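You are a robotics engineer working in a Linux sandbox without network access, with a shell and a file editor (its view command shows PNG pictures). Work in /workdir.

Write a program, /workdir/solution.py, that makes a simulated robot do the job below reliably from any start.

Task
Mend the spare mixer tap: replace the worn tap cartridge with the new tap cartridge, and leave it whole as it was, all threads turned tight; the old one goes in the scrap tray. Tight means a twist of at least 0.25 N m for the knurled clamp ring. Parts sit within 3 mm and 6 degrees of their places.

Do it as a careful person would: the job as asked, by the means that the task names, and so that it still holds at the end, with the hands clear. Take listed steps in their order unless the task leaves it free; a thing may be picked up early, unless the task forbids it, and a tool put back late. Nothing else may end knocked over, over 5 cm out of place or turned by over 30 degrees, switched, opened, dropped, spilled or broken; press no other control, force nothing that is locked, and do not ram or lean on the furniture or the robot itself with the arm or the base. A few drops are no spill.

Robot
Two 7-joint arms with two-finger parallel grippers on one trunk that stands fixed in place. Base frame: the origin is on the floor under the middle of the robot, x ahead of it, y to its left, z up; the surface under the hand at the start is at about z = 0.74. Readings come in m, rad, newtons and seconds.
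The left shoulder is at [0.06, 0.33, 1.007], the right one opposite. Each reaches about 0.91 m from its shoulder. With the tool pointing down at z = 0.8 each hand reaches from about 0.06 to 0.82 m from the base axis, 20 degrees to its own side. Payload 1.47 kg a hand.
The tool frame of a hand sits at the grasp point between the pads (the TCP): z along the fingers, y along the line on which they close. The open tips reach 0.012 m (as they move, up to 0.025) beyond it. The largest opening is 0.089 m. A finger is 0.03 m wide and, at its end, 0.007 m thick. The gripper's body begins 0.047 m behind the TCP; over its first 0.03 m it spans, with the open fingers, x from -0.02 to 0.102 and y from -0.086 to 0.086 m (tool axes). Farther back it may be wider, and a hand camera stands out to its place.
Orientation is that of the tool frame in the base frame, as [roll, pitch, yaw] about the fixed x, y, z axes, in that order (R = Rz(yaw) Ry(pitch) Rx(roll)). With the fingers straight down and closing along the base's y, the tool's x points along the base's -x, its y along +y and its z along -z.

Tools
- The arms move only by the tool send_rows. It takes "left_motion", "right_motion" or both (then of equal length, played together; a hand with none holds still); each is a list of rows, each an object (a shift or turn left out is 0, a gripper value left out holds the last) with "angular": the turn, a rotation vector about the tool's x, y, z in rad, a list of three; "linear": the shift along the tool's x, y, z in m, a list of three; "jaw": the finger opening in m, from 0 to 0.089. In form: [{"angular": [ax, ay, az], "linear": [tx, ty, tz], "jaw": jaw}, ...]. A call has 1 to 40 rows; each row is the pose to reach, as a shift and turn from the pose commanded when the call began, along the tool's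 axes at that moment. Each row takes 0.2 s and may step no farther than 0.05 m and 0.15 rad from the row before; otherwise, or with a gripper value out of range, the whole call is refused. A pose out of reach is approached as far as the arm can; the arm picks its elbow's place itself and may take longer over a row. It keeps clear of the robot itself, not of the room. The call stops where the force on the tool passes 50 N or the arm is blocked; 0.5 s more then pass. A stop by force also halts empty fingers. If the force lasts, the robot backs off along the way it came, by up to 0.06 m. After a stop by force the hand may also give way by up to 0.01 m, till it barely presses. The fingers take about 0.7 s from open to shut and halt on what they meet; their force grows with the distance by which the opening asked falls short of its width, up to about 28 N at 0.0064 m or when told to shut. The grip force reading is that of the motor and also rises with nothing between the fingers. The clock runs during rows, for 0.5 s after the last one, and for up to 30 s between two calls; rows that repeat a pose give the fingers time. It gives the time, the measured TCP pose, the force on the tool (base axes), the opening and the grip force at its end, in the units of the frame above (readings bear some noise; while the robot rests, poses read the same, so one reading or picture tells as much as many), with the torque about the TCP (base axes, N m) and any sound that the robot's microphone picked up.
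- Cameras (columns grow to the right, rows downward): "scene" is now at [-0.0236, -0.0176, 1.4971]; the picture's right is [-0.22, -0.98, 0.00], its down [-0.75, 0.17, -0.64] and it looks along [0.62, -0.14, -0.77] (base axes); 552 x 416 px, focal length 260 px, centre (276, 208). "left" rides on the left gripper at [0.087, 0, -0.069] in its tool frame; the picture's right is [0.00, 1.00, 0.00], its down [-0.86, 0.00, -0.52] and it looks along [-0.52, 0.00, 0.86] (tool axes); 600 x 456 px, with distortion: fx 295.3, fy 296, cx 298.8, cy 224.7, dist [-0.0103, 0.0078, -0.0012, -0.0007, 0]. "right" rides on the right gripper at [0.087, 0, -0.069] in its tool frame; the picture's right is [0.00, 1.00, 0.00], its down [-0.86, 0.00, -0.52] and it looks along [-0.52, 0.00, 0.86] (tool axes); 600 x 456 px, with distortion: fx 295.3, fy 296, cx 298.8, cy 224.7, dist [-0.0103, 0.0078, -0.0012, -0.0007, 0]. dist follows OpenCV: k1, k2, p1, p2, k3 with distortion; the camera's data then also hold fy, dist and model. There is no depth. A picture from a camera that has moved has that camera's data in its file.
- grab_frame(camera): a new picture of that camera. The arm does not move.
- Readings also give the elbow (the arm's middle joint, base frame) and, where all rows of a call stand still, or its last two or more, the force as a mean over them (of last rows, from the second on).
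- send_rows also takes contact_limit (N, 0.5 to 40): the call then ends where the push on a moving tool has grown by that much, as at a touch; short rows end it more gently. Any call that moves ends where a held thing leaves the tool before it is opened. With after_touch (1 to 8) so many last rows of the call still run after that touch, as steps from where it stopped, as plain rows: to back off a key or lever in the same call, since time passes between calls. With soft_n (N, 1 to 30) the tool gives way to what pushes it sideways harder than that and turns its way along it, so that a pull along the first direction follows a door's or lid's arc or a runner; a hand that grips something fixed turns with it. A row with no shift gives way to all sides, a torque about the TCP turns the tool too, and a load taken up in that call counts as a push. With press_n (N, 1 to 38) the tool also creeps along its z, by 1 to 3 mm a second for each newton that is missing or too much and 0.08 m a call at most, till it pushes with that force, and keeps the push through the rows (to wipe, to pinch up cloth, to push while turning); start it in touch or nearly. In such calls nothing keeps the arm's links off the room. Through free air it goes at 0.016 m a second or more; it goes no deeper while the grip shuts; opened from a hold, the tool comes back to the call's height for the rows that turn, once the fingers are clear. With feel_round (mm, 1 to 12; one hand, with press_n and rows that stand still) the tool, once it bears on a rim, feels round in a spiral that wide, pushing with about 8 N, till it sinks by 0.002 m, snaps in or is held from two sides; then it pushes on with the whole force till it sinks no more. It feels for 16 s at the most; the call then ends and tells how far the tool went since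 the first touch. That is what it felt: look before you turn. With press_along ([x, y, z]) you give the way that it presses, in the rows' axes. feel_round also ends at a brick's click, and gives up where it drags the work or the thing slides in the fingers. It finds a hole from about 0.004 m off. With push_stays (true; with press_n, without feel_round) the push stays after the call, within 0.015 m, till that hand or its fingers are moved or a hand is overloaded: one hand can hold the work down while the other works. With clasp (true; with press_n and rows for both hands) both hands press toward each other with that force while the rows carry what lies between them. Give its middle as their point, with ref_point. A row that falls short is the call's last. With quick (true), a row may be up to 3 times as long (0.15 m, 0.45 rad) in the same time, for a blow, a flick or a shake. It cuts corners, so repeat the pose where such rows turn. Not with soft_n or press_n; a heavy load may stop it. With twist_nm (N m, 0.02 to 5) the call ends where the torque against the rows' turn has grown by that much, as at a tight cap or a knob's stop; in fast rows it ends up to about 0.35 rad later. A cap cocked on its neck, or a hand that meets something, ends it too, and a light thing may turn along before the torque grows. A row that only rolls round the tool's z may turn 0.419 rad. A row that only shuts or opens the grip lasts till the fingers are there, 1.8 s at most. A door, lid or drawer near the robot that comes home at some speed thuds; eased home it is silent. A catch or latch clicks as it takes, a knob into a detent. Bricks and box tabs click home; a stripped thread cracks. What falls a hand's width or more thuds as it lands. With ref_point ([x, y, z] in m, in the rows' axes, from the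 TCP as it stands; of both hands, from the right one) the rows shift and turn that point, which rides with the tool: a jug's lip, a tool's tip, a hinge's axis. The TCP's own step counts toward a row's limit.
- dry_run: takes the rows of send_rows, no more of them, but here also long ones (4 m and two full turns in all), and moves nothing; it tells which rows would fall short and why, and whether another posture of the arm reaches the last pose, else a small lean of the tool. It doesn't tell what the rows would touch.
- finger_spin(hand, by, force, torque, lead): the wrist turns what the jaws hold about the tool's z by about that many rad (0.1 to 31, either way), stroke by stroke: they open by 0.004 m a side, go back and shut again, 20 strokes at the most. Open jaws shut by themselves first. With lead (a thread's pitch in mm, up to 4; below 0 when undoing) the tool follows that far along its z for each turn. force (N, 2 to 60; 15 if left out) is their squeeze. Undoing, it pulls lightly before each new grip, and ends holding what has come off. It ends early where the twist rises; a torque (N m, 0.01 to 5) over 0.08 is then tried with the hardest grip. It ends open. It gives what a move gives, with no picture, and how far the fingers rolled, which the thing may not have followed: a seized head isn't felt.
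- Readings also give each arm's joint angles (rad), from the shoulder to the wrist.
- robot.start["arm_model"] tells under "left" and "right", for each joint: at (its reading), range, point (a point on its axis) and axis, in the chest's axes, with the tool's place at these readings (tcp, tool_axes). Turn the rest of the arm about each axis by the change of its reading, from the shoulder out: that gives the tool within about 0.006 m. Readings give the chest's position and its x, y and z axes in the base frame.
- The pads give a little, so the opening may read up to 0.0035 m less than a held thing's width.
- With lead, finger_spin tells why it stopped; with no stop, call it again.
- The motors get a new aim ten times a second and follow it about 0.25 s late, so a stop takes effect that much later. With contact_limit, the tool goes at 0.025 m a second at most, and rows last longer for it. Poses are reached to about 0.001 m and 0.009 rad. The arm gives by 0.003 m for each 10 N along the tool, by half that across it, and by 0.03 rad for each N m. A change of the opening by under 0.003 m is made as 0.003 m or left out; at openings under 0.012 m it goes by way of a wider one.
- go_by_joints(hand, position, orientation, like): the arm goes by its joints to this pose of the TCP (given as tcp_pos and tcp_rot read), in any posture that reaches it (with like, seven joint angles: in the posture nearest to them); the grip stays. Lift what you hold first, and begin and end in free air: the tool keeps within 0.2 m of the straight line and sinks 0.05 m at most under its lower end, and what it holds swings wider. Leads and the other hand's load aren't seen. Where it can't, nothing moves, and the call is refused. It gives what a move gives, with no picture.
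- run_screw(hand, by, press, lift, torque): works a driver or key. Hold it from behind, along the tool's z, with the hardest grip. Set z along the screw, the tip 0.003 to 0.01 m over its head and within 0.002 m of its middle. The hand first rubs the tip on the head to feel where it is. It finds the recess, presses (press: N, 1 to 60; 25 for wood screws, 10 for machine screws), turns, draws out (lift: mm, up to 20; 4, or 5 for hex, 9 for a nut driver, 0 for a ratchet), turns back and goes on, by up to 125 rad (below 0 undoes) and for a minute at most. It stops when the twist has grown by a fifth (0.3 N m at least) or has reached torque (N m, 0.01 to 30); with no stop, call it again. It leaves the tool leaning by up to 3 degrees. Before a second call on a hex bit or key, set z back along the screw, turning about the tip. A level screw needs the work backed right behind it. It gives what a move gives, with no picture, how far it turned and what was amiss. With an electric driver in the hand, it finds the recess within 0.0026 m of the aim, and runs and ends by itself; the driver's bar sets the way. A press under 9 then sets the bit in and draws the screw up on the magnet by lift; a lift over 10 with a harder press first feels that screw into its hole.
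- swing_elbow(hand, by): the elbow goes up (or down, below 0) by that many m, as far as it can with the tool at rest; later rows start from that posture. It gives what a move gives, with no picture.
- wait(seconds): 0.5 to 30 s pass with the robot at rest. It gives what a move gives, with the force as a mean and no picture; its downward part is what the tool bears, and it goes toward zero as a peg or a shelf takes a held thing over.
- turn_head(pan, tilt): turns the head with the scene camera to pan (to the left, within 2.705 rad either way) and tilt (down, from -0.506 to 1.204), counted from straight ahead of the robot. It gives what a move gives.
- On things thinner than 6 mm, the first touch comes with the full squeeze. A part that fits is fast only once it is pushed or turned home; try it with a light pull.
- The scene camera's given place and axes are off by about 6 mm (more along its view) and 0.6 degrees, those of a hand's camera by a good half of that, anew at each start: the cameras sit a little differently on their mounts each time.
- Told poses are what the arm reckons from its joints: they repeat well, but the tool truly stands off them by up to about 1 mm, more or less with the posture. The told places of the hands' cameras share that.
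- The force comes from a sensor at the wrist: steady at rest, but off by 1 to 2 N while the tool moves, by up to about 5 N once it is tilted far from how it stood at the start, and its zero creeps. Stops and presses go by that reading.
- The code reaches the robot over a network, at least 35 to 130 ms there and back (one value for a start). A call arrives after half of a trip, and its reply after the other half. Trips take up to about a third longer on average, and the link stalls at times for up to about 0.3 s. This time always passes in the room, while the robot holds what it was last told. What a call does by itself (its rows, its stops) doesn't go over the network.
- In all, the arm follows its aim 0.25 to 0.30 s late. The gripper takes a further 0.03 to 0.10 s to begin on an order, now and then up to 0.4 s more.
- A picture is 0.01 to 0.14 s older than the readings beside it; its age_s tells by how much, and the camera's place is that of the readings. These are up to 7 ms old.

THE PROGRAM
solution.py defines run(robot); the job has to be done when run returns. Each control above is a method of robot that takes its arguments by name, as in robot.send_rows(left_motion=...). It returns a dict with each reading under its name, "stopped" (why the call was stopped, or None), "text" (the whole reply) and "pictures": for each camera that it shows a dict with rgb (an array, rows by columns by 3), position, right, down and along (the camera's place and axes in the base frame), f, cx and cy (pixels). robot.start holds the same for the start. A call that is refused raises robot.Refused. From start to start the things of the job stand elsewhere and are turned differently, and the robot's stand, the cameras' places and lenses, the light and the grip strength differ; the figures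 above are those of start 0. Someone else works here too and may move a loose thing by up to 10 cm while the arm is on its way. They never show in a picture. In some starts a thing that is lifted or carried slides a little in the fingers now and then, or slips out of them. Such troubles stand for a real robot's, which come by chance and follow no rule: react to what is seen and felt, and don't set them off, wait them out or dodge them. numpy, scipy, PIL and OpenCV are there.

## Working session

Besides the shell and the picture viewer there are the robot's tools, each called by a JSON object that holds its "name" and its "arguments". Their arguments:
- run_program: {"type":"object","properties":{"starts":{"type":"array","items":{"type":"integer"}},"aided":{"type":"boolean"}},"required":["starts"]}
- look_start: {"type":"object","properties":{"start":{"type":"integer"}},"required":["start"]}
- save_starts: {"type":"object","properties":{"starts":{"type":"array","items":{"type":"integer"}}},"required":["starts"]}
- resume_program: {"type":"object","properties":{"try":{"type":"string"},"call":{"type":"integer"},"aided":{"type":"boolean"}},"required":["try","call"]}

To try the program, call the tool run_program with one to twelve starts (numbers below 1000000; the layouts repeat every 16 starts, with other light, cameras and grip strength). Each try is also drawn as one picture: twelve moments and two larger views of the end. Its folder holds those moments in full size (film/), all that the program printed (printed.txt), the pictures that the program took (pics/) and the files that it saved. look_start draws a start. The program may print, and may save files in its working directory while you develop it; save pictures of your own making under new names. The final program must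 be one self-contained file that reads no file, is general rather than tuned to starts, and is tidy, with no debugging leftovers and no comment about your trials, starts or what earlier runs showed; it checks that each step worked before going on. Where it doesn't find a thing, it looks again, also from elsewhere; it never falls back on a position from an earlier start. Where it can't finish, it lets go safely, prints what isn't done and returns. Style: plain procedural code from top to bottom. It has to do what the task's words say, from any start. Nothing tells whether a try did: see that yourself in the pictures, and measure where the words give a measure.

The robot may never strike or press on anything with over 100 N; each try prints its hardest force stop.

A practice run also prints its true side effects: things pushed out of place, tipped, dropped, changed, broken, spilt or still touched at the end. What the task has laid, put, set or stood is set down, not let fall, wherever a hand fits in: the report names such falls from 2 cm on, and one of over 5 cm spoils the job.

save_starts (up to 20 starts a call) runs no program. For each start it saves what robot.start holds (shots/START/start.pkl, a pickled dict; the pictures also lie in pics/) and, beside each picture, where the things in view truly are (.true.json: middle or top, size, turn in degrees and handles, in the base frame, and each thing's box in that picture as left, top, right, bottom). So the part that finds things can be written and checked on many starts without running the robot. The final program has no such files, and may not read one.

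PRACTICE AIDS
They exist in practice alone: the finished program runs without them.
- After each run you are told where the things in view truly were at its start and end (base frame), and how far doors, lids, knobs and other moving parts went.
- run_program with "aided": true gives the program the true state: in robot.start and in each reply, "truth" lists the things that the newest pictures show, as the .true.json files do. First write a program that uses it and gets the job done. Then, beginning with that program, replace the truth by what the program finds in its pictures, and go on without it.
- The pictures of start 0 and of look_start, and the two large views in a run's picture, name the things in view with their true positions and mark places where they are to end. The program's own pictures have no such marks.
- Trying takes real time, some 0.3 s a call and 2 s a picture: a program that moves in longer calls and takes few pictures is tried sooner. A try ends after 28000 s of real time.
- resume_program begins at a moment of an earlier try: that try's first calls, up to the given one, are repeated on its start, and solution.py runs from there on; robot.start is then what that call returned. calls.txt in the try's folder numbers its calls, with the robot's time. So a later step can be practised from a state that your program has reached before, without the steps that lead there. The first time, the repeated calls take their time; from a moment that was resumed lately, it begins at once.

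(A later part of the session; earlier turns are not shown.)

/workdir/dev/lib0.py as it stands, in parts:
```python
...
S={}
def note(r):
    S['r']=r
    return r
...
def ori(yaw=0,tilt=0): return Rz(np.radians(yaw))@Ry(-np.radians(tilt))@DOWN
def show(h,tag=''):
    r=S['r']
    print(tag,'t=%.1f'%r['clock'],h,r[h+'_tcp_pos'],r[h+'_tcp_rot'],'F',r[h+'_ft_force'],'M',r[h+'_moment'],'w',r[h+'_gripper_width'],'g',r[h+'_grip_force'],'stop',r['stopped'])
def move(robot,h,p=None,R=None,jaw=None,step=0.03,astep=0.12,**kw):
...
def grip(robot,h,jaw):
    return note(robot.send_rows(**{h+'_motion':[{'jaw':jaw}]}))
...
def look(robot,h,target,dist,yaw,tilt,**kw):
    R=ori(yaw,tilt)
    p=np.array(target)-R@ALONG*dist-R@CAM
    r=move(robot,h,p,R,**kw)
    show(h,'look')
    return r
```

{"name": "run_program", "arguments": {"starts": [0], "aided": true}}

```text
start 0: the program ran to its end; ended at 21 s after 18 calls; force stops 0; side effects: none; picture: runs/002_start0/film.png
truly, at the start (base frame, m): new tap cartridge middle [0.48, 0.002, 0.777], turned 27.0 degrees; tap handle middle [0.65, -0.06, 0.887], turned -90.0 degrees; tap cover middle [0.65, -0.03, 0.854], turned -90.0 degrees; tap scrap top [0.545, -0.205, 0.744], turned -90.0 degrees; scrap tray middle [0.545, -0.205, 0.751], turned -90.0 degrees; valve knob middle [0.53, 0.215, 0.751], turned -90.0 degrees; swivel spout middle [0.522, 0.36, 0.815], turned -90.0 degrees
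truly, at the end (base frame, m): new tap cartridge middle [0.48, 0.002, 0.777], turned 27.0 degrees; tap handle middle [0.65, -0.06, 0.887], turned -90.0 degrees; tap cover middle [0.65, -0.03, 0.854], turned -90.0 degrees; tap scrap top [0.545, -0.205, 0.744], turned -90.0 degrees; valve knob middle [0.53, 0.215, 0.751], turned -90.0 degrees; scrap tray middle [0.545, -0.205, 0.751], turned -90.0 degrees; sediment cartridge middle [0.615, 0.215, 0.78], turned -90.0 degrees; carbon cartridge middle [0.57, 0.285, 0.78], turned -90.0 degrees; mineral cartridge middle [0.66, 0.285, 0.78], turned -90.0 degrees; swivel spout middle [0.522, 0.36, 0.815], turned -90.0 degrees; tap leaflet middle [0.871, -0.017, 0.873], turned -77.0 degrees; housing seal middle [0.545, 0.425, 0.758], turned -90.0 degrees
clock: 1.8
left_tcp_pos: [0.3499, 0.2996, 1.1502]
left_tcp_rot: [-3.138, 0.001, -3.142]
left_ft_force: [0.2, -0.3, -0.4]
left_moment: [0.05, 0.03, 0.0]
left_gripper_width: 0.0887
left_grip_force: 0.1
left_joint angles: [0.794, -0.665, -0.414, 2.026, -0.251, 1.731, -2.721]
left_elbow: [-0.0249, 0.4469, 1.267]
right_tcp_pos: [0.3997, -0.2329, 1.0853]
right_tcp_rot: [-3.142, 0.0, -3.14]
right_ft_force: [-0.1, 0.0, 0.2]
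right_moment: [0.0, -0.01, 0.0]
right_gripper_width: 0.0887
right_grip_force: 0.1
right_joint angles: [1.349, -0.656, -0.75, 2.087, -0.429, 1.567, -2.429]
right_elbow: [0.062, -0.483, 1.2618]
left joints allow a turn about the tool's z of: [1.571, -6.283]
chest position: [0.0002, 0.0, 1.0069]
chest axes: [[1.0, 0.0, 0.0], [0.0, 1.0, 0.0], [0.0, 0.0, 1.0]]
head pan, tilt: [-0.22, 0.88]
dict_keys(['stopped', 'text', 'clock', 'left_tcp_pos', 'left_tcp_rot', 'left_ft_force', 'left_moment', 'left_gripper_width', 'left_grip_force', 'left_joint angles', 'left_elbow', 'right_tcp_pos', 'right_tcp_rot', 'right_ft_force', 'right_moment', 'right_gripper_width', 'right_grip_force', 'right_joint angles', 'right_elbow', "left joints allow a turn about the tool's z of", 'chest position', 'chest axes', 'head pan, tilt', 'truth', 'pictures']) dict_keys([])
look t=4.8 right [0.6593, -0.0309, 1.0475] [-3.136, 0.607, -3.14] F [-0.2, -0.2, 0.0] M [0.03, -0.05, 0.0] w 0.0887 g 0.1 stop None
taken
dict_keys(['stopped', 'text', 'taken', 'truth', 'pictures']) dict_keys(['right'])
look t=7.5 right [0.7669, 0.0358, 1.0305] [-3.142, 0.546, -3.141] F [-0.2, -0.3, -0.4] M [0.06, -0.08, 0.01] w 0.0887 g 0.1 stop None
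look t=9.6 right [0.7939, -0.0302, 1.023] [3.138, 0.52, 3.138] F [-0.2, -0.4, -0.1] M [0.05, -0.04, 0.02] w 0.0887 g 0.0 stop None
look t=10.8 right [0.7939, -0.1095, 1.0265] [3.136, 0.522, 3.14] F [0.1, 0.1, 0.2] M [0.0, 0.02, -0.01] w 0.0887 g 0.1 stop None
look t=15.3 right [0.6171, -0.0286, 0.9181] [3.138, 0.435, -3.138] F [0.2, -0.1, 0.4] M [0.02, 0.04, -0.01] w 0.0887 g 0.0 stop None
look t=16.9 right [0.6483, -0.0303, 0.9574] [-3.136, 0.005, 3.138] F [0.1, 0.0, -0.3] M [-0.01, 0.02, -0.02] w 0.0887 g 0.0 stop None
look t=18.9 right [0.4794, 0.0022, 0.8774] [3.135, -0.004, 3.136] F [0.4, -0.4, 0.5] M [0.06, 0.06, 0.0] w 0.0887 g 0.0 stop None
look t=20.6 right [0.4495, 0.0013, 0.8409] [-3.139, 0.523, -3.138] F [0.5, 0.1, -0.4] M [-0.01, 0.03, -0.01] w 0.0887 g 0.0 stop None
```

```bash
cd /workdir; ls -R runs/002_start0 | head -60; cat runs/002_start0/calls.txt; cat > dev/mont.py <<'E'
import sys
from PIL import Image
# usage: mont.py out cols scale rot files...
out,cols,scale,rot=sys.argv[1],int(sys.argv[2]),float(sys.argv[3]),int(sys.argv[4])
ims=[Image.open(f).convert('RGB') for f in sys.argv[5:]]
ims=[i.rotate(rot) if rot else i for i in ims]
ims=[i.resize((int(i.width*scale),int(i.height*scale)),Image.LANCZOS) for i in ims]
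w=max(i.width for i in ims);h=max(i.height for i in ims)
rows=(len(ims)+cols-1)//cols
m=Image.new('RGB',(w*cols,h*rows))
for k,i in enumerate(ims): m.paste(i,((k%cols)*w,(k//cols)*h))
m.save(out)
E
f=($(ls runs/002_start0/pics/*right.png)); echo ${f[@]}; python3 dev/mont.py pics/a.png 2 1.5 180 ${f[@]: -8:4}; python3 dev/mont.py pics/b.png 2 1.5 180 ${f[@]: -4}
```

```text
runs/002_start0:
calls.txt
film
film.png
pics
printed.txt
solution.py

runs/002_start0/film:
00_0s.png
01_0s.png
02_7s.png
03_7s.png
04_7s.png
05_14s.png
06_14s.png
07_19s.png
08_19s.png
09_19s.png
10_21s.png
11_21s.png

runs/002_start0/pics:
000_left.json
000_left.png
000_right.json
000_right.png
000_scene.json
000_scene.png
003_right.json
003_right.png
006_right.json
006_right.png
008_right.json
008_right.png
010_right.json
010_right.png
014_right.json
014_right.png
016_right.json
016_right.png
019_right.json
019_right.png
021_right.json
021_right.png
1 1.8 s send_rows
2 4.8 s send_rows
3 4.8 s grab_frame
4 7.5 s send_rows
5 7.5 s grab_frame
6 9.6 s send_rows
7 9.6 s grab_frame
8 10.8 s send_rows
9 10.8 s grab_frame
10 13.6 s send_rows
11 15.3 s send_rows
12 15.4 s grab_frame
13 16.9 s send_rows
14 16.9 s grab_frame
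15 18.9 s send_rows
16 19.0 s grab_frame
17 20.6 s send_rows
18 20.6 s grab_frame
runs/002_start0/pics/000_right.png runs/002_start0/pics/003_right.png runs/002_start0/pics/006_right.png runs/002_start0/pics/008_right.png runs/002_start0/pics/010_right.png runs/002_start0/pics/014_right.png runs/002_start0/pics/016_right.png runs/002_start0/pics/019_right.png runs/002_start0/pics/021_right.png
```

View /workdir/pics/a.png

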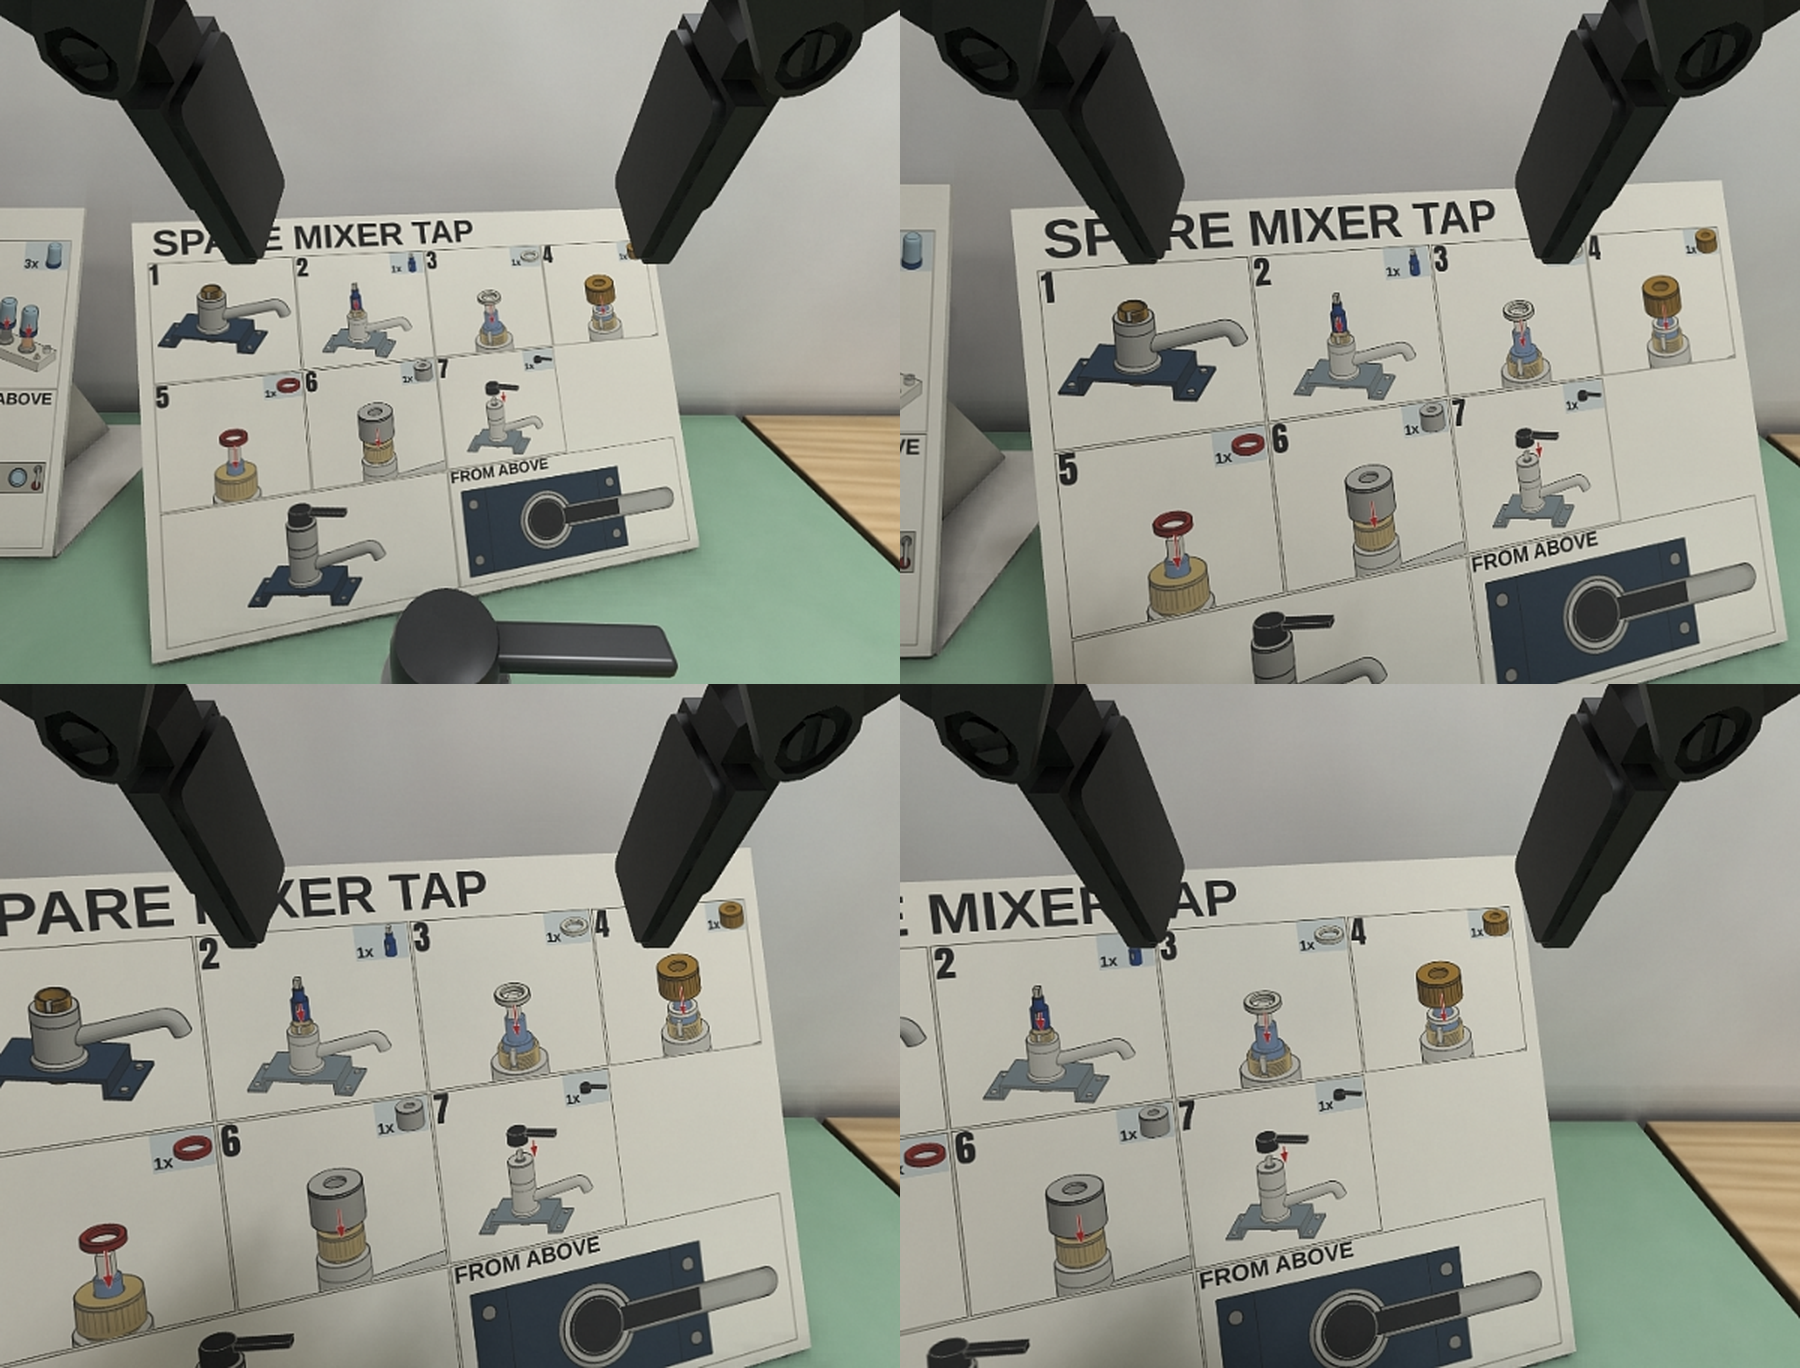

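View /workdir/pics/b.png

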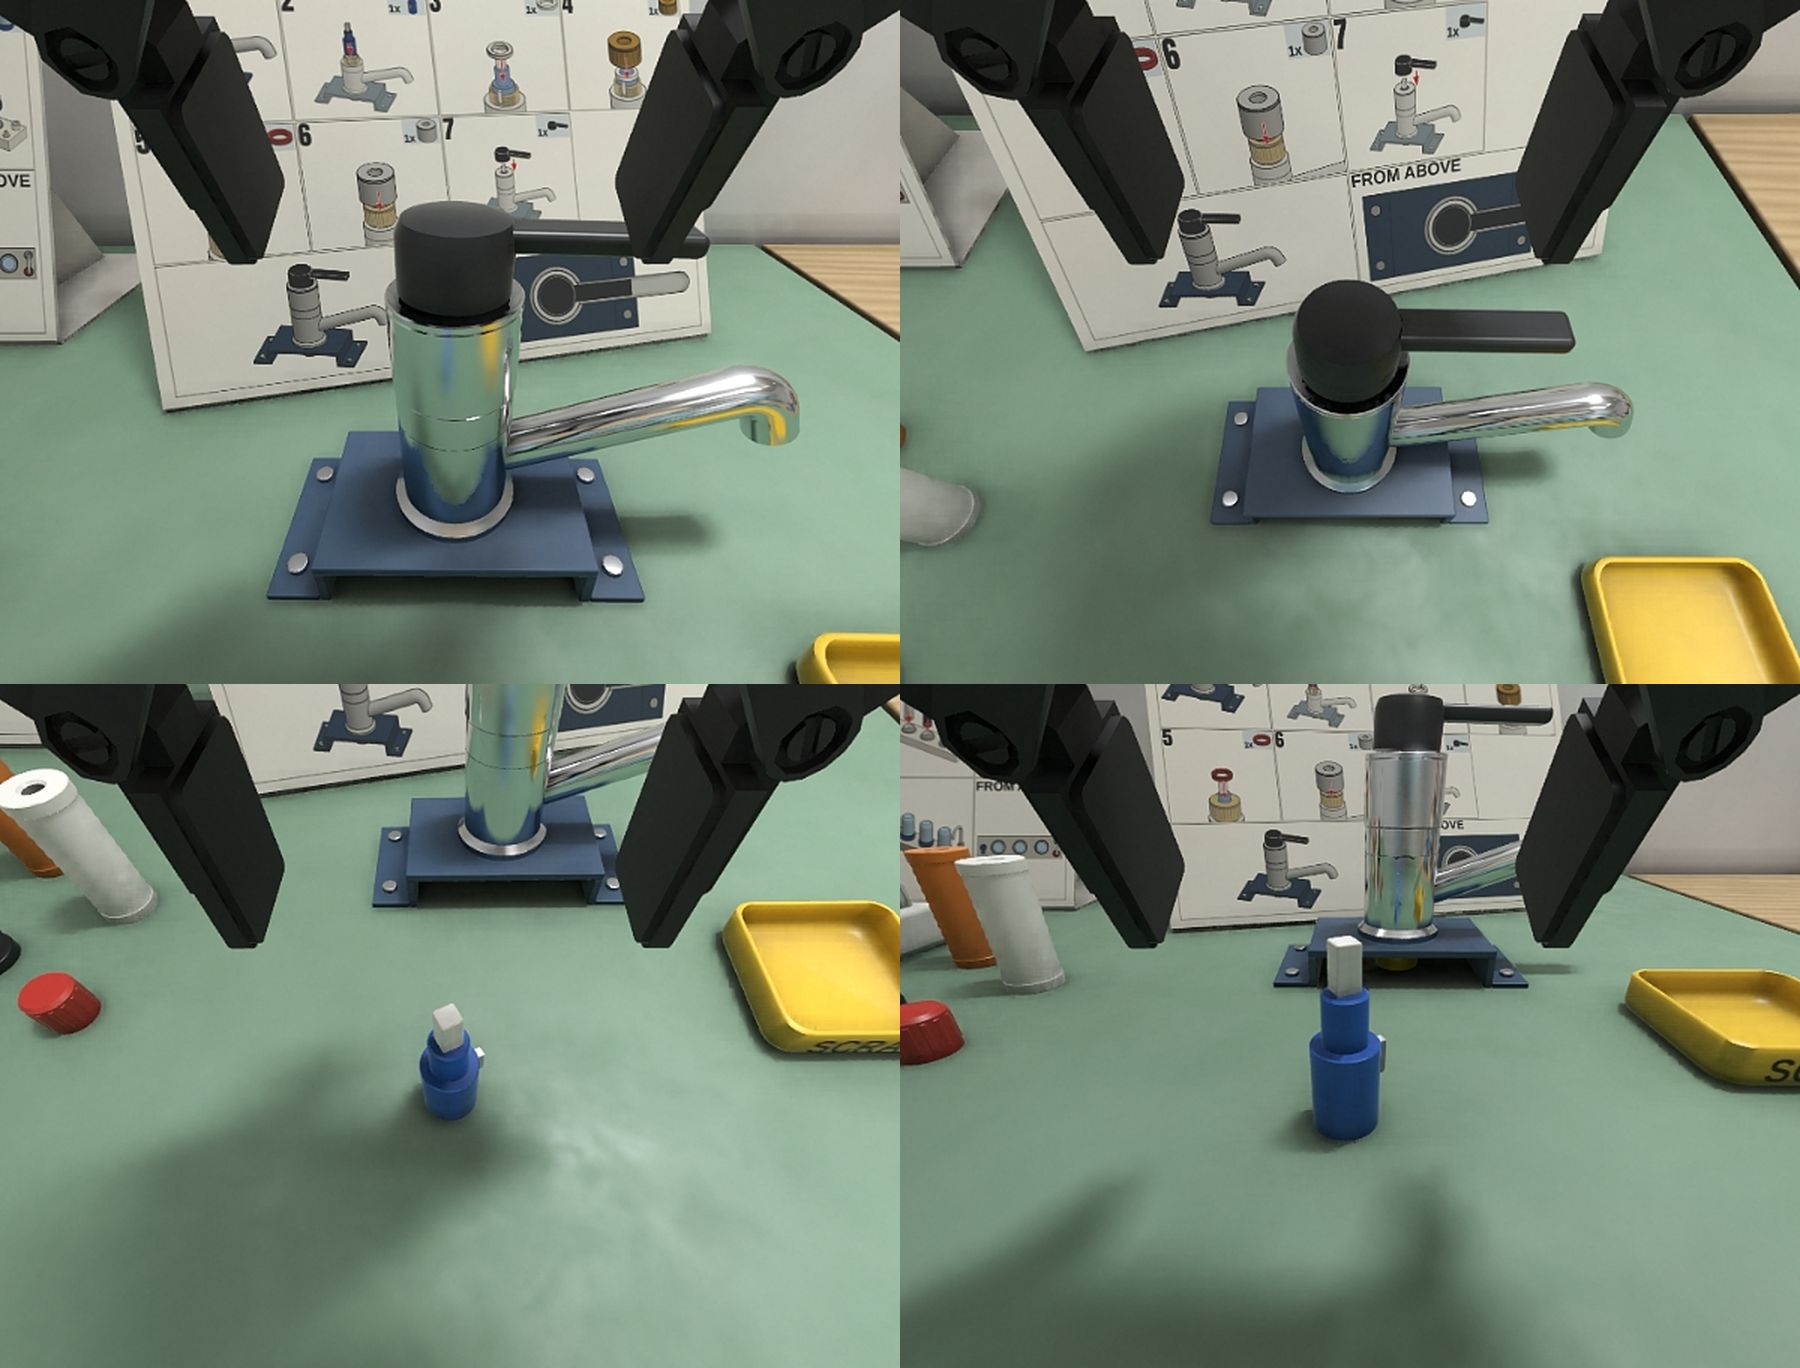

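```bash
cd /workdir; python3 -c "
from PIL import Image
im=Image.open('runs/002_start0/pics/008_right.png').rotate(180).crop((0,150,520,456)).resize((1560,918),Image.LANCZOS); im.save('pics/a.png')
"
cat dev/lib0.py > solution.py; cat >> solution.py <<'E'
def truth(r,skip=('valve','swivel','sediment','carbon','mineral','housing','leaflet')):
    for t in r.get('truth',[]):
        if not any(s in t['name'] for s in skip): print('    ',{k:v for k,v in t.items() if k!='box'})
def snap(robot,h):
    r=robot.grab_frame(camera=h); truth(r); return r
def views(robot,h,c,z):
    look(robot,h,[c[0],c[1],z],0.15,0,25); snap(robot,h)
    move(robot,h,[c[0],c[1],z+0.06],ori(0)); snap(robot,h)
def run(robot):
    note(robot.start)
    print(robot.start['truth'])
    h='right'
    r=move(robot,'left',[0.35,0.3,1.15])
    c=np.array([0.65,-0.03])
    move(robot,h,[*c,0.96],ori(90)); show(h,'above'); print(S['r']['text'])
    snap(robot,h)
    move(robot,h,[*c,0.892],ori(90),jaw=0.06,step=0.015); show(h,'down')
    grip(robot,h,0.0); show(h,'grip'); snap(robot,h)
    for k in range(8):
        move(robot,h,[*c,0.892+0.004*(k+1)],ori(90),step=0.002); show(h,'lift')
    move(robot,h,[*c,0.96],ori(90)); show(h,'lift'); snap(robot,h)
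    move(robot,h,[0.45,-0.14,0.96],ori(90))
    move(robot,h,[0.45,-0.14,0.78],ori(90))
    r=move(robot,h,[0.45,-0.14,0.745],ori(90),step=0.002,contact_limit=3); show(h,'set'); print(r['text'])
    grip(robot,h,0.06); show(h,'open')
    move(robot,h,[0.45,-0.14,0.83],ori(90)); snap(robot,h)
    move(robot,h,[0.45,-0.14,0.96],ori(0),jaw=0.089)
    views(robot,h,c,0.87)
E
```

```text
(no output)
```

View /workdir/pics/a.png

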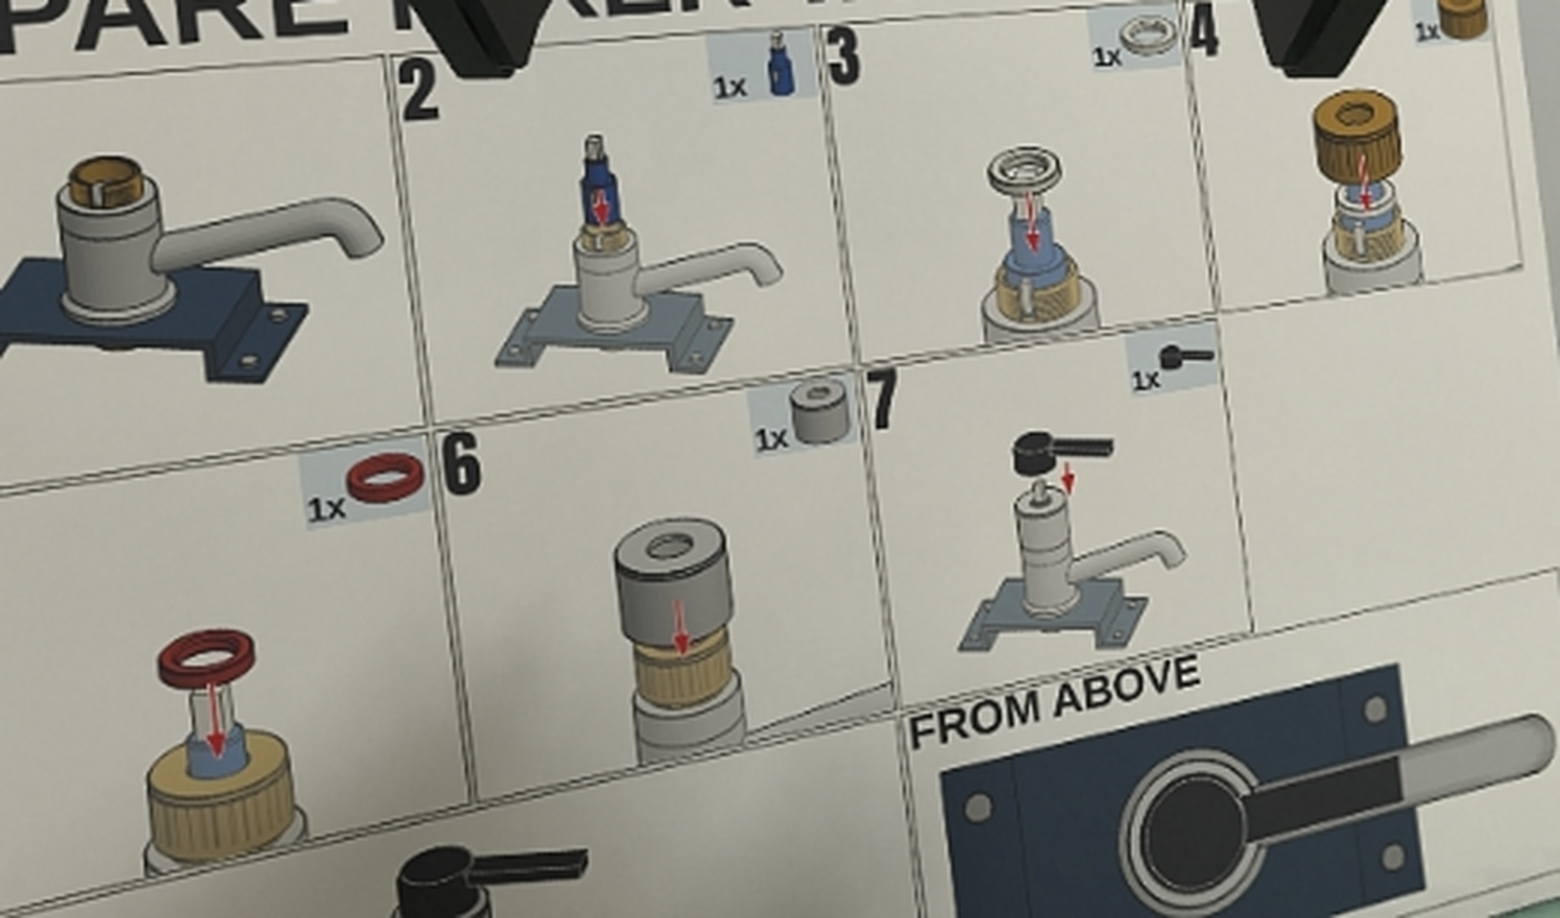

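{"name": "run_program", "arguments": {"starts": [0], "aided": true}}

```text
start 0: the program ran to its end; ended at 80 s after 72 calls; force stops 0; side effects: none; picture: runs/003_start0/film.png
truly, at the start (base frame, m): new tap cartridge middle [0.48, 0.002, 0.777], turned 27.0 degrees; tap handle middle [0.65, -0.06, 0.887], turned -90.0 degrees; tap cover middle [0.65, -0.03, 0.854], turned -90.0 degrees; tap scrap top [0.545, -0.205, 0.744], turned -90.0 degrees; scrap tray middle [0.545, -0.205, 0.751], turned -90.0 degrees; valve knob middle [0.53, 0.215, 0.751], turned -90.0 degrees; swivel spout middle [0.522, 0.36, 0.815], turned -90.0 degrees
truly, at the end (base frame, m): new tap cartridge middle [0.48, 0.002, 0.777], turned 27.0 degrees; tap handle middle [0.65, -0.06, 0.887], turned -90.0 degrees; tap cover middle [0.65, -0.03, 0.854], turned -90.0 degrees; tap scrap top [0.545, -0.205, 0.744], turned -90.0 degrees; tap leaflet middle [0.871, -0.017, 0.873], turned -77.0 degrees; scrap tray middle [0.545, -0.205, 0.751], turned -90.0 degrees; sediment cartridge middle [0.615, 0.215, 0.78], turned -90.0 degrees; valve knob middle [0.53, 0.215, 0.751], turned -90.0 degrees; mineral cartridge middle [0.66, 0.285, 0.78], turned -90.0 degrees; carbon cartridge middle [0.57, 0.285, 0.78], turned -90.0 degrees; swivel spout middle [0.522, 0.36, 0.815], turned -90.0 degrees
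lt': 0, 'foot_top_z': [0.74, 0.814]}
     {'name': 'tap handle', 'centre': [0.65, -0.06, 0.887], 'size': [0.1, 0.04, 0.026], 'yaw': -90.0, 'tilt': 2, 'foot_top_z': [0.873, 0.902]}
     {'name': 'tap cover', 'centre': [0.65, -0.03, 0.854], 'size': [0.048, 0.048, 0.038], 'yaw': -90.0, 'tilt': 0, 'foot_top_z': [0.835, 0.874]}
     {'name': 'tap scrap', 'top': [0.545, -0.205, 0.744], 'size': [0.084, 0.084], 'yaw': -90.0}
     {'name': 'scrap tray', 'centre': [0.545, -0.205, 0.751], 'size': [0.09, 0.09, 0.022], 'yaw': -90.0, 'tilt': 0, 'foot_top_z': [0.74, 0.762]}
     {'name': 'long post', 'centre': [0.685, -0.478, 0.801], 'size': [0.021, 0.021, 0.107], 'yaw': -90.0, 'tilt': 0, 'foot_top_z': [0.748, 0.855]}
     {'name': 'long post', 'centre': [0.685, -0.536, 0.801], 'size': [0.021, 0.021, 0.107], 'yaw': -90.0, 'tilt': 0, 'foot_top_z': [0.748, 0.855]}
     {'name': 'plate tier', 'centre': [0.54, -0.558, 0.761], 'size': [0.246, 0.156, 0.042], 'yaw': -90.0, 'tilt': 0, 'foot_top_z': [0.74, 0.782]}
look t=78.6 right [0.6334, -0.0294, 0.9269] [-3.136, 0.429, -3.136] F [0.6, 0.2, -0.2] M [0.01, 0.05, -0.02] w 0.0887 g 0.0 stop None
     {'name': 'new tap cartridge', 'centre': [0.48, 0.002, 0.777], 'size': [0.026, 0.029, 0.074], 'yaw': 27.0, 'tilt': 0, 'foot_top_z': [0.74, 0.814]}
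     {'name': 'tap handle', 'centre': [0.65, -0.06, 0.887], 'size': [0.1, 0.04, 0.026], 'yaw': -90.0, 'tilt': 2, 'foot_top_z': [0.873, 0.902]}
     {'name': 'tap cover', 'centre': [0.65, -0.03, 0.854], 'size': [0.048, 0.048, 0.038], 'yaw': -90.0, 'tilt': 0, 'foot_top_z': [0.835, 0.874]}
     {'name': 'tap scrap', 'top': [0.545, -0.205, 0.744], 'size': [0.084, 0.084], 'yaw': -90.0}
     {'name': 'scrap tray', 'centre': [0.545, -0.205, 0.751], 'size': [0.09, 0.09, 0.022], 'yaw': -90.0, 'tilt': 0, 'foot_top_z': [0.74, 0.762]}
     {'name': 'new tap cartridge', 'centre': [0.48, 0.002, 0.777], 'size': [0.026, 0.029, 0.074], 'yaw': 27.0, 'tilt': 0, 'foot_top_z': [0.74, 0.814]}
     {'name': 'tap handle', 'centre': [0.65, -0.06, 0.887], 'size': [0.1, 0.04, 0.026], 'yaw': -90.0, 'tilt': 2, 'foot_top_z': [0.873, 0.902]}
     {'name': 'tap cover', 'centre': [0.65, -0.03, 0.854], 'size': [0.048, 0.048, 0.038], 'yaw': -90.0, 'tilt': 0, 'foot_top_z': [0.835, 0.874]}
     {'name': 'tap scrap', 'top': [0.545, -0.205, 0.744], 'size': [0.084, 0.084], 'yaw': -90.0}
     {'name': 'scrap tray', 'centre': [0.545, -0.205, 0.751], 'size': [0.09, 0.09, 0.022], 'yaw': -90.0, 'tilt': 0, 'foot_top_z': [0.74, 0.762]}
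```

```bash
cd /workdir; grep -v "^     {" runs/003_start0/printed.txt | cut -c1-260 | head -90; cat runs/003_start0/calls.txt | head -30
```

```text
[{'name': 'new tap cartridge', 'centre': [0.48, 0.002, 0.777], 'size': [0.026, 0.029, 0.074], 'yaw': 27.0, 'tilt': 0, 'foot_top_z': [0.74, 0.814]}, {'name': 'tap handle', 'centre': [0.65, -0.06, 0.887], 'size': [0.1, 0.04, 0.026], 'yaw': -90.0, 'tilt': 2, 'foo
above t=4.6 right [0.5679, -0.0952, 0.9987] [3.138, -0.002, -2.082] F [0.1, 0.2, -0.3] M [-0.03, 0.01, 0.01] w 0.0887 g 0.1 stop None
clock: 4.6
left_tcp_pos: [0.35, 0.2999, 1.1502]
left_tcp_rot: [3.142, 0.001, -3.14]
left_ft_force: [-0.1, 0.3, 0.0]
left_moment: [-0.05, -0.02, 0.0]
left_gripper_width: 0.0887
left_grip_force: 0.1
left_joint angles: [0.794, -0.663, -0.412, 2.025, -0.253, 1.731, -2.719]
left_elbow: [-0.0249, 0.446, 1.267]
right_tcp_pos: [0.5679, -0.0952, 0.9987]
right_tcp_rot: [3.138, -0.002, -2.082]
right_ft_force: [0.1, 0.2, -0.3]
right_moment: [-0.03, 0.01, 0.01]
right_gripper_width: 0.0887
right_grip_force: 0.1
right_joint angles: [2.772, -1.484, -1.012, 1.473, -1.525, 2.135, -3.061]
right_elbow: [0.346, -0.3931, 1.06]
right hand out of reach, approached as far as the arm can: row 10 (row 10: joint 7 at its end (1 is at the shoulder); short by 0.013 m and 0.07 rad)
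right joints allow a turn about the tool's z of: [6.109, 0.0]
chest position: [0.0002, 0.0, 1.0069]
chest axes: [[1.0, 0.0001, 0.0], [-0.0001, 1.0, 0.0], [0.0, 0.0, 1.0]]
head pan, tilt: [-0.22, 0.88]
down t=5.4 right [0.5688, -0.0956, 0.9979] [3.14, -0.002, -2.082] F [-0.3, -0.1, 0.3] M [0.0, -0.05, 0.0] w 0.0599 g 0.1 stop None
grip t=7.0 right [0.5688, -0.0956, 0.998] [3.14, -0.002, -2.082] F [-0.3, 0.0, 0.3] M [-0.02, -0.05, 0.0] w 0.0 g 22.7 stop None
lift t=13.7 right [0.5726, -0.0982, 0.9838] [3.124, -0.007, -2.096] F [-0.2, -0.2, 0.3] M [0.02, -0.03, 0.0] w 0.0 g 22.4 stop None
lift t=20.4 right [0.576, -0.0984, 0.9679] [3.107, -0.012, -2.103] F [0.0, 0.1, -0.3] M [-0.03, -0.01, 0.0] w 0.0 g 23.0 stop None
lift t=26.5 right [0.5777, -0.097, 0.958] [3.11, -0.014, -2.105] F [0.0, -0.1, 0.3] M [0.01, 0.0, 0.0] w 0.0 g 22.8 stop None
lift t=32.4 right [0.5789, -0.0971, 0.9492] [3.102, -0.016, -2.11] F [-0.2, -0.1, 0.0] M [0.01, -0.02, -0.01] w 0.0 g 22.4 stop None
lift t=38.2 right [0.5793, -0.0945, 0.9422] [3.101, -0.016, -2.103] F [-0.1, 0.1, -0.3] M [-0.02, -0.01, -0.01] w 0.0 g 22.4 stop None
lift t=44.1 right [0.5804, -0.0939, 0.9348] [3.094, -0.017, -2.112] F [0.4, -0.4, 0.2] M [0.06, 0.07, -0.02] w 0.0 g 23.1 stop None
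lift t=50.0 right [0.5838, -0.0973, 0.928] [3.091, -0.018, -2.121] F [0.1, 0.0, -0.1] M [0.0, 0.02, 0.0] w 0.0 g 22.8 stop None
lift t=55.9 right [0.5875, -0.1022, 0.9207] [3.077, -0.031, -2.138] F [0.2, 0.0, -0.4] M [0.0, 0.03, -0.01] w 0.0 g 22.9 stop None
lift t=56.7 right [0.5875, -0.1022, 0.9208] [3.077, -0.031, -2.138] F [0.0, -0.1, -0.5] M [0.0, 0.0, -0.01] w 0.0 g 22.7 stop None
set t=71.8 right [0.533, -0.1218, 0.8556] [3.088, -0.023, -2.023] F [0.3, -0.3, -0.4] M [0.02, 0.04, -0.01] w 0.0 g 22.6 stop None
clock: 71.8
left_tcp_pos: [0.3499, 0.2996, 1.1502]
left_tcp_rot: [3.142, 0.001, -3.142]
left_ft_force: [0.2, 0.2, 0.0]
left_moment: [-0.03, 0.03, 0.01]
left_gripper_width: 0.0887
left_grip_force: 0.1
left_joint angles: [0.794, -0.663, -0.412, 2.026, -0.253, 1.731, -2.719]
left_elbow: [-0.0249, 0.446, 1.267]
right_tcp_pos: [0.533, -0.1218, 0.8556]
right_tcp_rot: [3.088, -0.023, -2.023]
right_ft_force: [0.3, -0.3, -0.4]
right_moment: [0.02, 0.04, -0.01]
right_gripper_width: 0.0
right_grip_force: 22.6
right_joint angles: [2.527, -1.731, -1.21, 1.836, -1.578, 1.979, -3.058]
right_elbow: [0.3269, -0.4581, 0.9781]
right hand out of reach, approached as far as the arm can: row 4 (row 4: joint 7 at its end (1 is at the shoulder); short by 0.003 m and 0.017 rad)
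right joints allow a turn about the tool's z of: [6.109, 0.0]
chest position: [0.0002, 0.0, 1.0069]
chest axes: [[1.0, 0.0, 0.0], [0.0, 1.0, 0.0], [0.0, 0.0, 1.0]]
head pan, tilt: [-0.22, 0.88]
open t=72.9 right [0.533, -0.1217, 0.8554] [3.088, -0.024, -2.021] F [0.2, 0.0, -0.5] M [-0.01, 0.02, -0.01] w 0.0599 g 0.1 stop None
look t=78.6 right [0.6334, -0.0294, 0.9269] [-3.136, 0.429, -3.136] F [0.6, 0.2, -0.2] M [0.01, 0.05, -0.02] w 0.0887 g 0.0 stop None
1 1.8 s send_rows
2 4.6 s send_rows
3 4.7 s grab_frame
4 5.4 s send_rows
5 7.0 s send_rows
6 7.0 s grab_frame
7 8.2 s send_rows
8 9.4 s send_rows
9 10.6 s send_rows
10 11.8 s send_rows
11 12.8 s send_rows
12 13.7 s send_rows
13 14.9 s send_rows
14 16.1 s send_rows
15 17.1 s send_rows
16 18.2 s send_rows
17 19.4 s send_rows
18 20.4 s send_rows
19 21.4 s send_rows
20 22.4 s send_rows
21 23.6 s send_rows
22 24.5 s send_rows
23 25.5 s send_rows
24 26.5 s send_rows
25 27.5 s send_rows
26 28.4 s send_rows
27 29.4 s send_rows
28 30.4 s send_rows
29 31.4 s send_rows
30 32.4 s send_rows
```

```bash
cd /workdir; cat >> dev/lib0.py <<'E'
SEEN={}
def truth(r,keep=('tap','ring','washer')):
    for t in r.get('truth',[]):
        if any(s in t['name'] for s in keep) and 'leaflet' not in t['name']:
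            s=str([t[k] for k in t if k not in('box','name')])
            if SEEN.get(t['name'])!=s: print('    ',t['name'],s)
            SEEN[t['name']]=s
def snap(robot,h):
    r=robot.grab_frame(camera=h); truth(r); return r
def extra():
    for l in S['r']['text'].split('\n'):
        if not any(l.startswith(k) for k in ('clock','left_','right_','chest','head','left joints','right joints')): print('   >>',l)
_show=show
def show(h,tag=''):
    _show(h,tag); extra()
def views(robot,h,c,z):
    look(robot,h,[c[0],c[1],z],0.15,0,25); snap(robot,h)
    move(robot,h,[c[0],c[1],z+0.05],ori(0)); snap(robot,h)
def park(robot,h,xy,yaw,zfast,jaw=0.06):
    move(robot,h,[*xy,0.95],ori(yaw))
    move(robot,h,[*xy,zfast],ori(yaw))
    r=move(robot,h,[*xy,0.745],ori(yaw),step=0.002,contact_limit=3); show(h,'set')
    grip(robot,h,jaw); show(h,'open')
    move(robot,h,[*xy,0.82],ori(yaw)); snap(robot,h)
    move(robot,h,[*xy,0.95],ori(yaw))
def pull(robot,h,c,z,yaw,jaw,n=5,dz=0.004):
    move(robot,h,[*c,0.95],ori(yaw),jaw=jaw)
    move(robot,h,[*c,z],ori(yaw),step=0.015,contact_limit=8); show(h,'down')
    grip(robot,h,0.0); show(h,'grip'); snap(robot,h)
    for k in range(n):
        move(robot,h,[*c,z+dz*(k+1)],ori(yaw),step=0.002); show(h,'lift')
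    move(robot,h,[*c,0.95],ori(yaw)); show(h,'lift'); snap(robot,h)
E
cat dev/lib0.py > solution.py; cat >> solution.py <<'E'
def run(robot):
    note(robot.start)
    h='right'
    r=move(robot,'left',[0.35,0.3,1.15])
    c=np.array([0.65,-0.03])
    pull(robot,h,c,0.892,-90,0.06)
    park(robot,h,[0.40,-0.16],-90,0.78)
    move(robot,h,[0.5,-0.1,0.96],ori(0),jaw=0.089)
    views(robot,h,c,0.87)
    pull(robot,h,c,0.862,-90,0.07)
    park(robot,h,[0.40,-0.06],-90,0.79,0.07)
    move(robot,h,[0.5,-0.1,0.96],ori(0),jaw=0.089)
    views(robot,h,c,0.86)
E
```

```text
(no output)
```

{"name": "run_program", "arguments": {"starts": [0], "aided": true}}

```text
start 0: the program ran to its end; ended at 67 s after 47 calls; force stops 5, the hardest at 75 N; side effects: none; picture: runs/004_start0/film.png
truly, at the start (base frame, m): new tap cartridge middle [0.48, 0.002, 0.777], turned 27.0 degrees; tap handle middle [0.65, -0.06, 0.887], turned -90.0 degrees; tap cover middle [0.65, -0.03, 0.854], turned -90.0 degrees; tap scrap top [0.545, -0.205, 0.744], turned -90.0 degrees; scrap tray middle [0.545, -0.205, 0.751], turned -90.0 degrees; valve knob middle [0.53, 0.215, 0.751], turned -90.0 degrees; swivel spout middle [0.522, 0.36, 0.815], turned -90.0 degrees
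truly, at the end (base frame, m): new tap cartridge middle [0.48, 0.002, 0.777], turned 27.0 degrees; heat stop ring middle [0.651, -0.03, 0.866], turned 110.0 degrees; tap handle middle [0.4, -0.191, 0.791], turned -90.0 degrees; knurled clamp ring middle [0.65, -0.03, 0.851], turned -99.0 degrees; tap cover middle [0.401, -0.16, 0.759], turned -90.0 degrees; worn tap cartridge middle [0.648, -0.03, 0.856], turned -90.0 degrees; tap scrap top [0.545, -0.205, 0.744], turned -90.0 degrees; tap leaflet middle [0.871, -0.017, 0.873], turned -77.0 degrees; scrap tray middle [0.545, -0.205, 0.751], turned -90.0 degrees; sediment cartridge middle [0.615, 0.215, 0.78], turned -90.0 degrees; valve knob middle [0.53, 0.215, 0.751], turned -90.0 degrees; mineral cartridge middle [0.66, 0.285, 0.78], turned -90.0 degrees; carbon cartridge middle [0.57, 0.285, 0.78], turned -90.0 degrees; swivel spout middle [0.522, 0.36, 0.815], turned -90.0 degrees
3] F [7.0, 5.9, -17.3] M [0.12, -0.1, -0.02] w 0.0409 g 27.6 stop None
   >> stops so far: 1, the hardest at 50 N
lift t=47.7 right [0.65, -0.0309, 0.8684] [-3.137, 0.007, 1.571] F [8.5, 5.4, -27.5] M [0.12, -0.25, -0.01] w 0.0409 g 27.8 stop None
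   >> stops so far: 1, the hardest at 50 N
lift t=49.0 right [0.65, -0.0313, 0.8715] [-3.14, 0.005, 1.566] F [2.0, 0.0, -2.9] M [-0.14, -0.09, -0.09] w 0.0409 g 28.0 stop stopped in row 4 (right hand): the force on the tool passed its limit at 50 N (the readings are from after the stop); the commanded pose is now the measured one
   >> stops so far: 2, the hardest at 50 N
   >> stopped in row 4 (right hand): the force on the tool passed its limit at 50 N (the readings are from after the stop); the commanded pose is now the measured one
lift t=50.8 right [0.65, -0.0313, 0.8715] [-3.14, 0.007, 1.569] F [5.4, 1.6, -16.4] M [0.01, -0.11, -0.05] w 0.0409 g 27.7 stop None
   >> stops so far: 2, the hardest at 50 N
lift t=51.8 right [0.6499, -0.0322, 0.8798] [-3.14, 0.009, 1.575] F [0.5, -2.8, 3.7] M [-0.1, -0.14, 0.08] w 0.0409 g 28.1 stop stopped in row 3 (right hand): the force on the tool passed its limit at 50 N (the readings are from after the stop); the commanded pose is now the measured one
   >> stops so far: 3, the hardest at 50 N
   >> stopped in row 3 (right hand): the force on the tool passed its limit at 50 N (the readings are from after the stop); the commanded pose is now the measured one
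set t=54.5 right [0.6442, -0.0384, 0.8861] [3.058, -0.023, 1.544] F [-9.4, -4.1, 4.9] M [-0.1, 0.11, 0.11] w 0.034 g 26.8 stop stopped in row 1 (right hand): the force on the tool changed by as much as was asked; the commanded pose now lies on the row's line, as far along as the tool got
   >> stops so far: 5, the hardest at 75 N
   >> stopped in row 1 (right hand): the force on the tool changed by as much as was asked; the commanded pose now lies on the row's line, as far along as the tool got
open t=56.0 right [0.6442, -0.0383, 0.8861] [3.06, -0.021, 1.547] F [0.4, -0.1, -0.3] M [0.01, 0.05, -0.01] w 0.07 g 0.0 stop None
   >> stops so far: 5, the hardest at 75 N
look t=65.4 right [0.634, -0.0298, 0.9186] [-3.14, 0.431, 3.14] F [0.2, 0.0, -0.3] M [0.01, 0.0, -0.02] w 0.0887 g 0.0 stop None
   >> stops so far: 5, the hardest at 75 N
     heat stop ring [[0.651, -0.03, 0.866], [0.027, 0.027, 0.006], 110.0, 0, [0.863, 0.869]]
     knurled clamp ring [[0.65, -0.03, 0.851], [0.041, 0.041, 0.024], -99.0, 0, [0.839, 0.863]]
```

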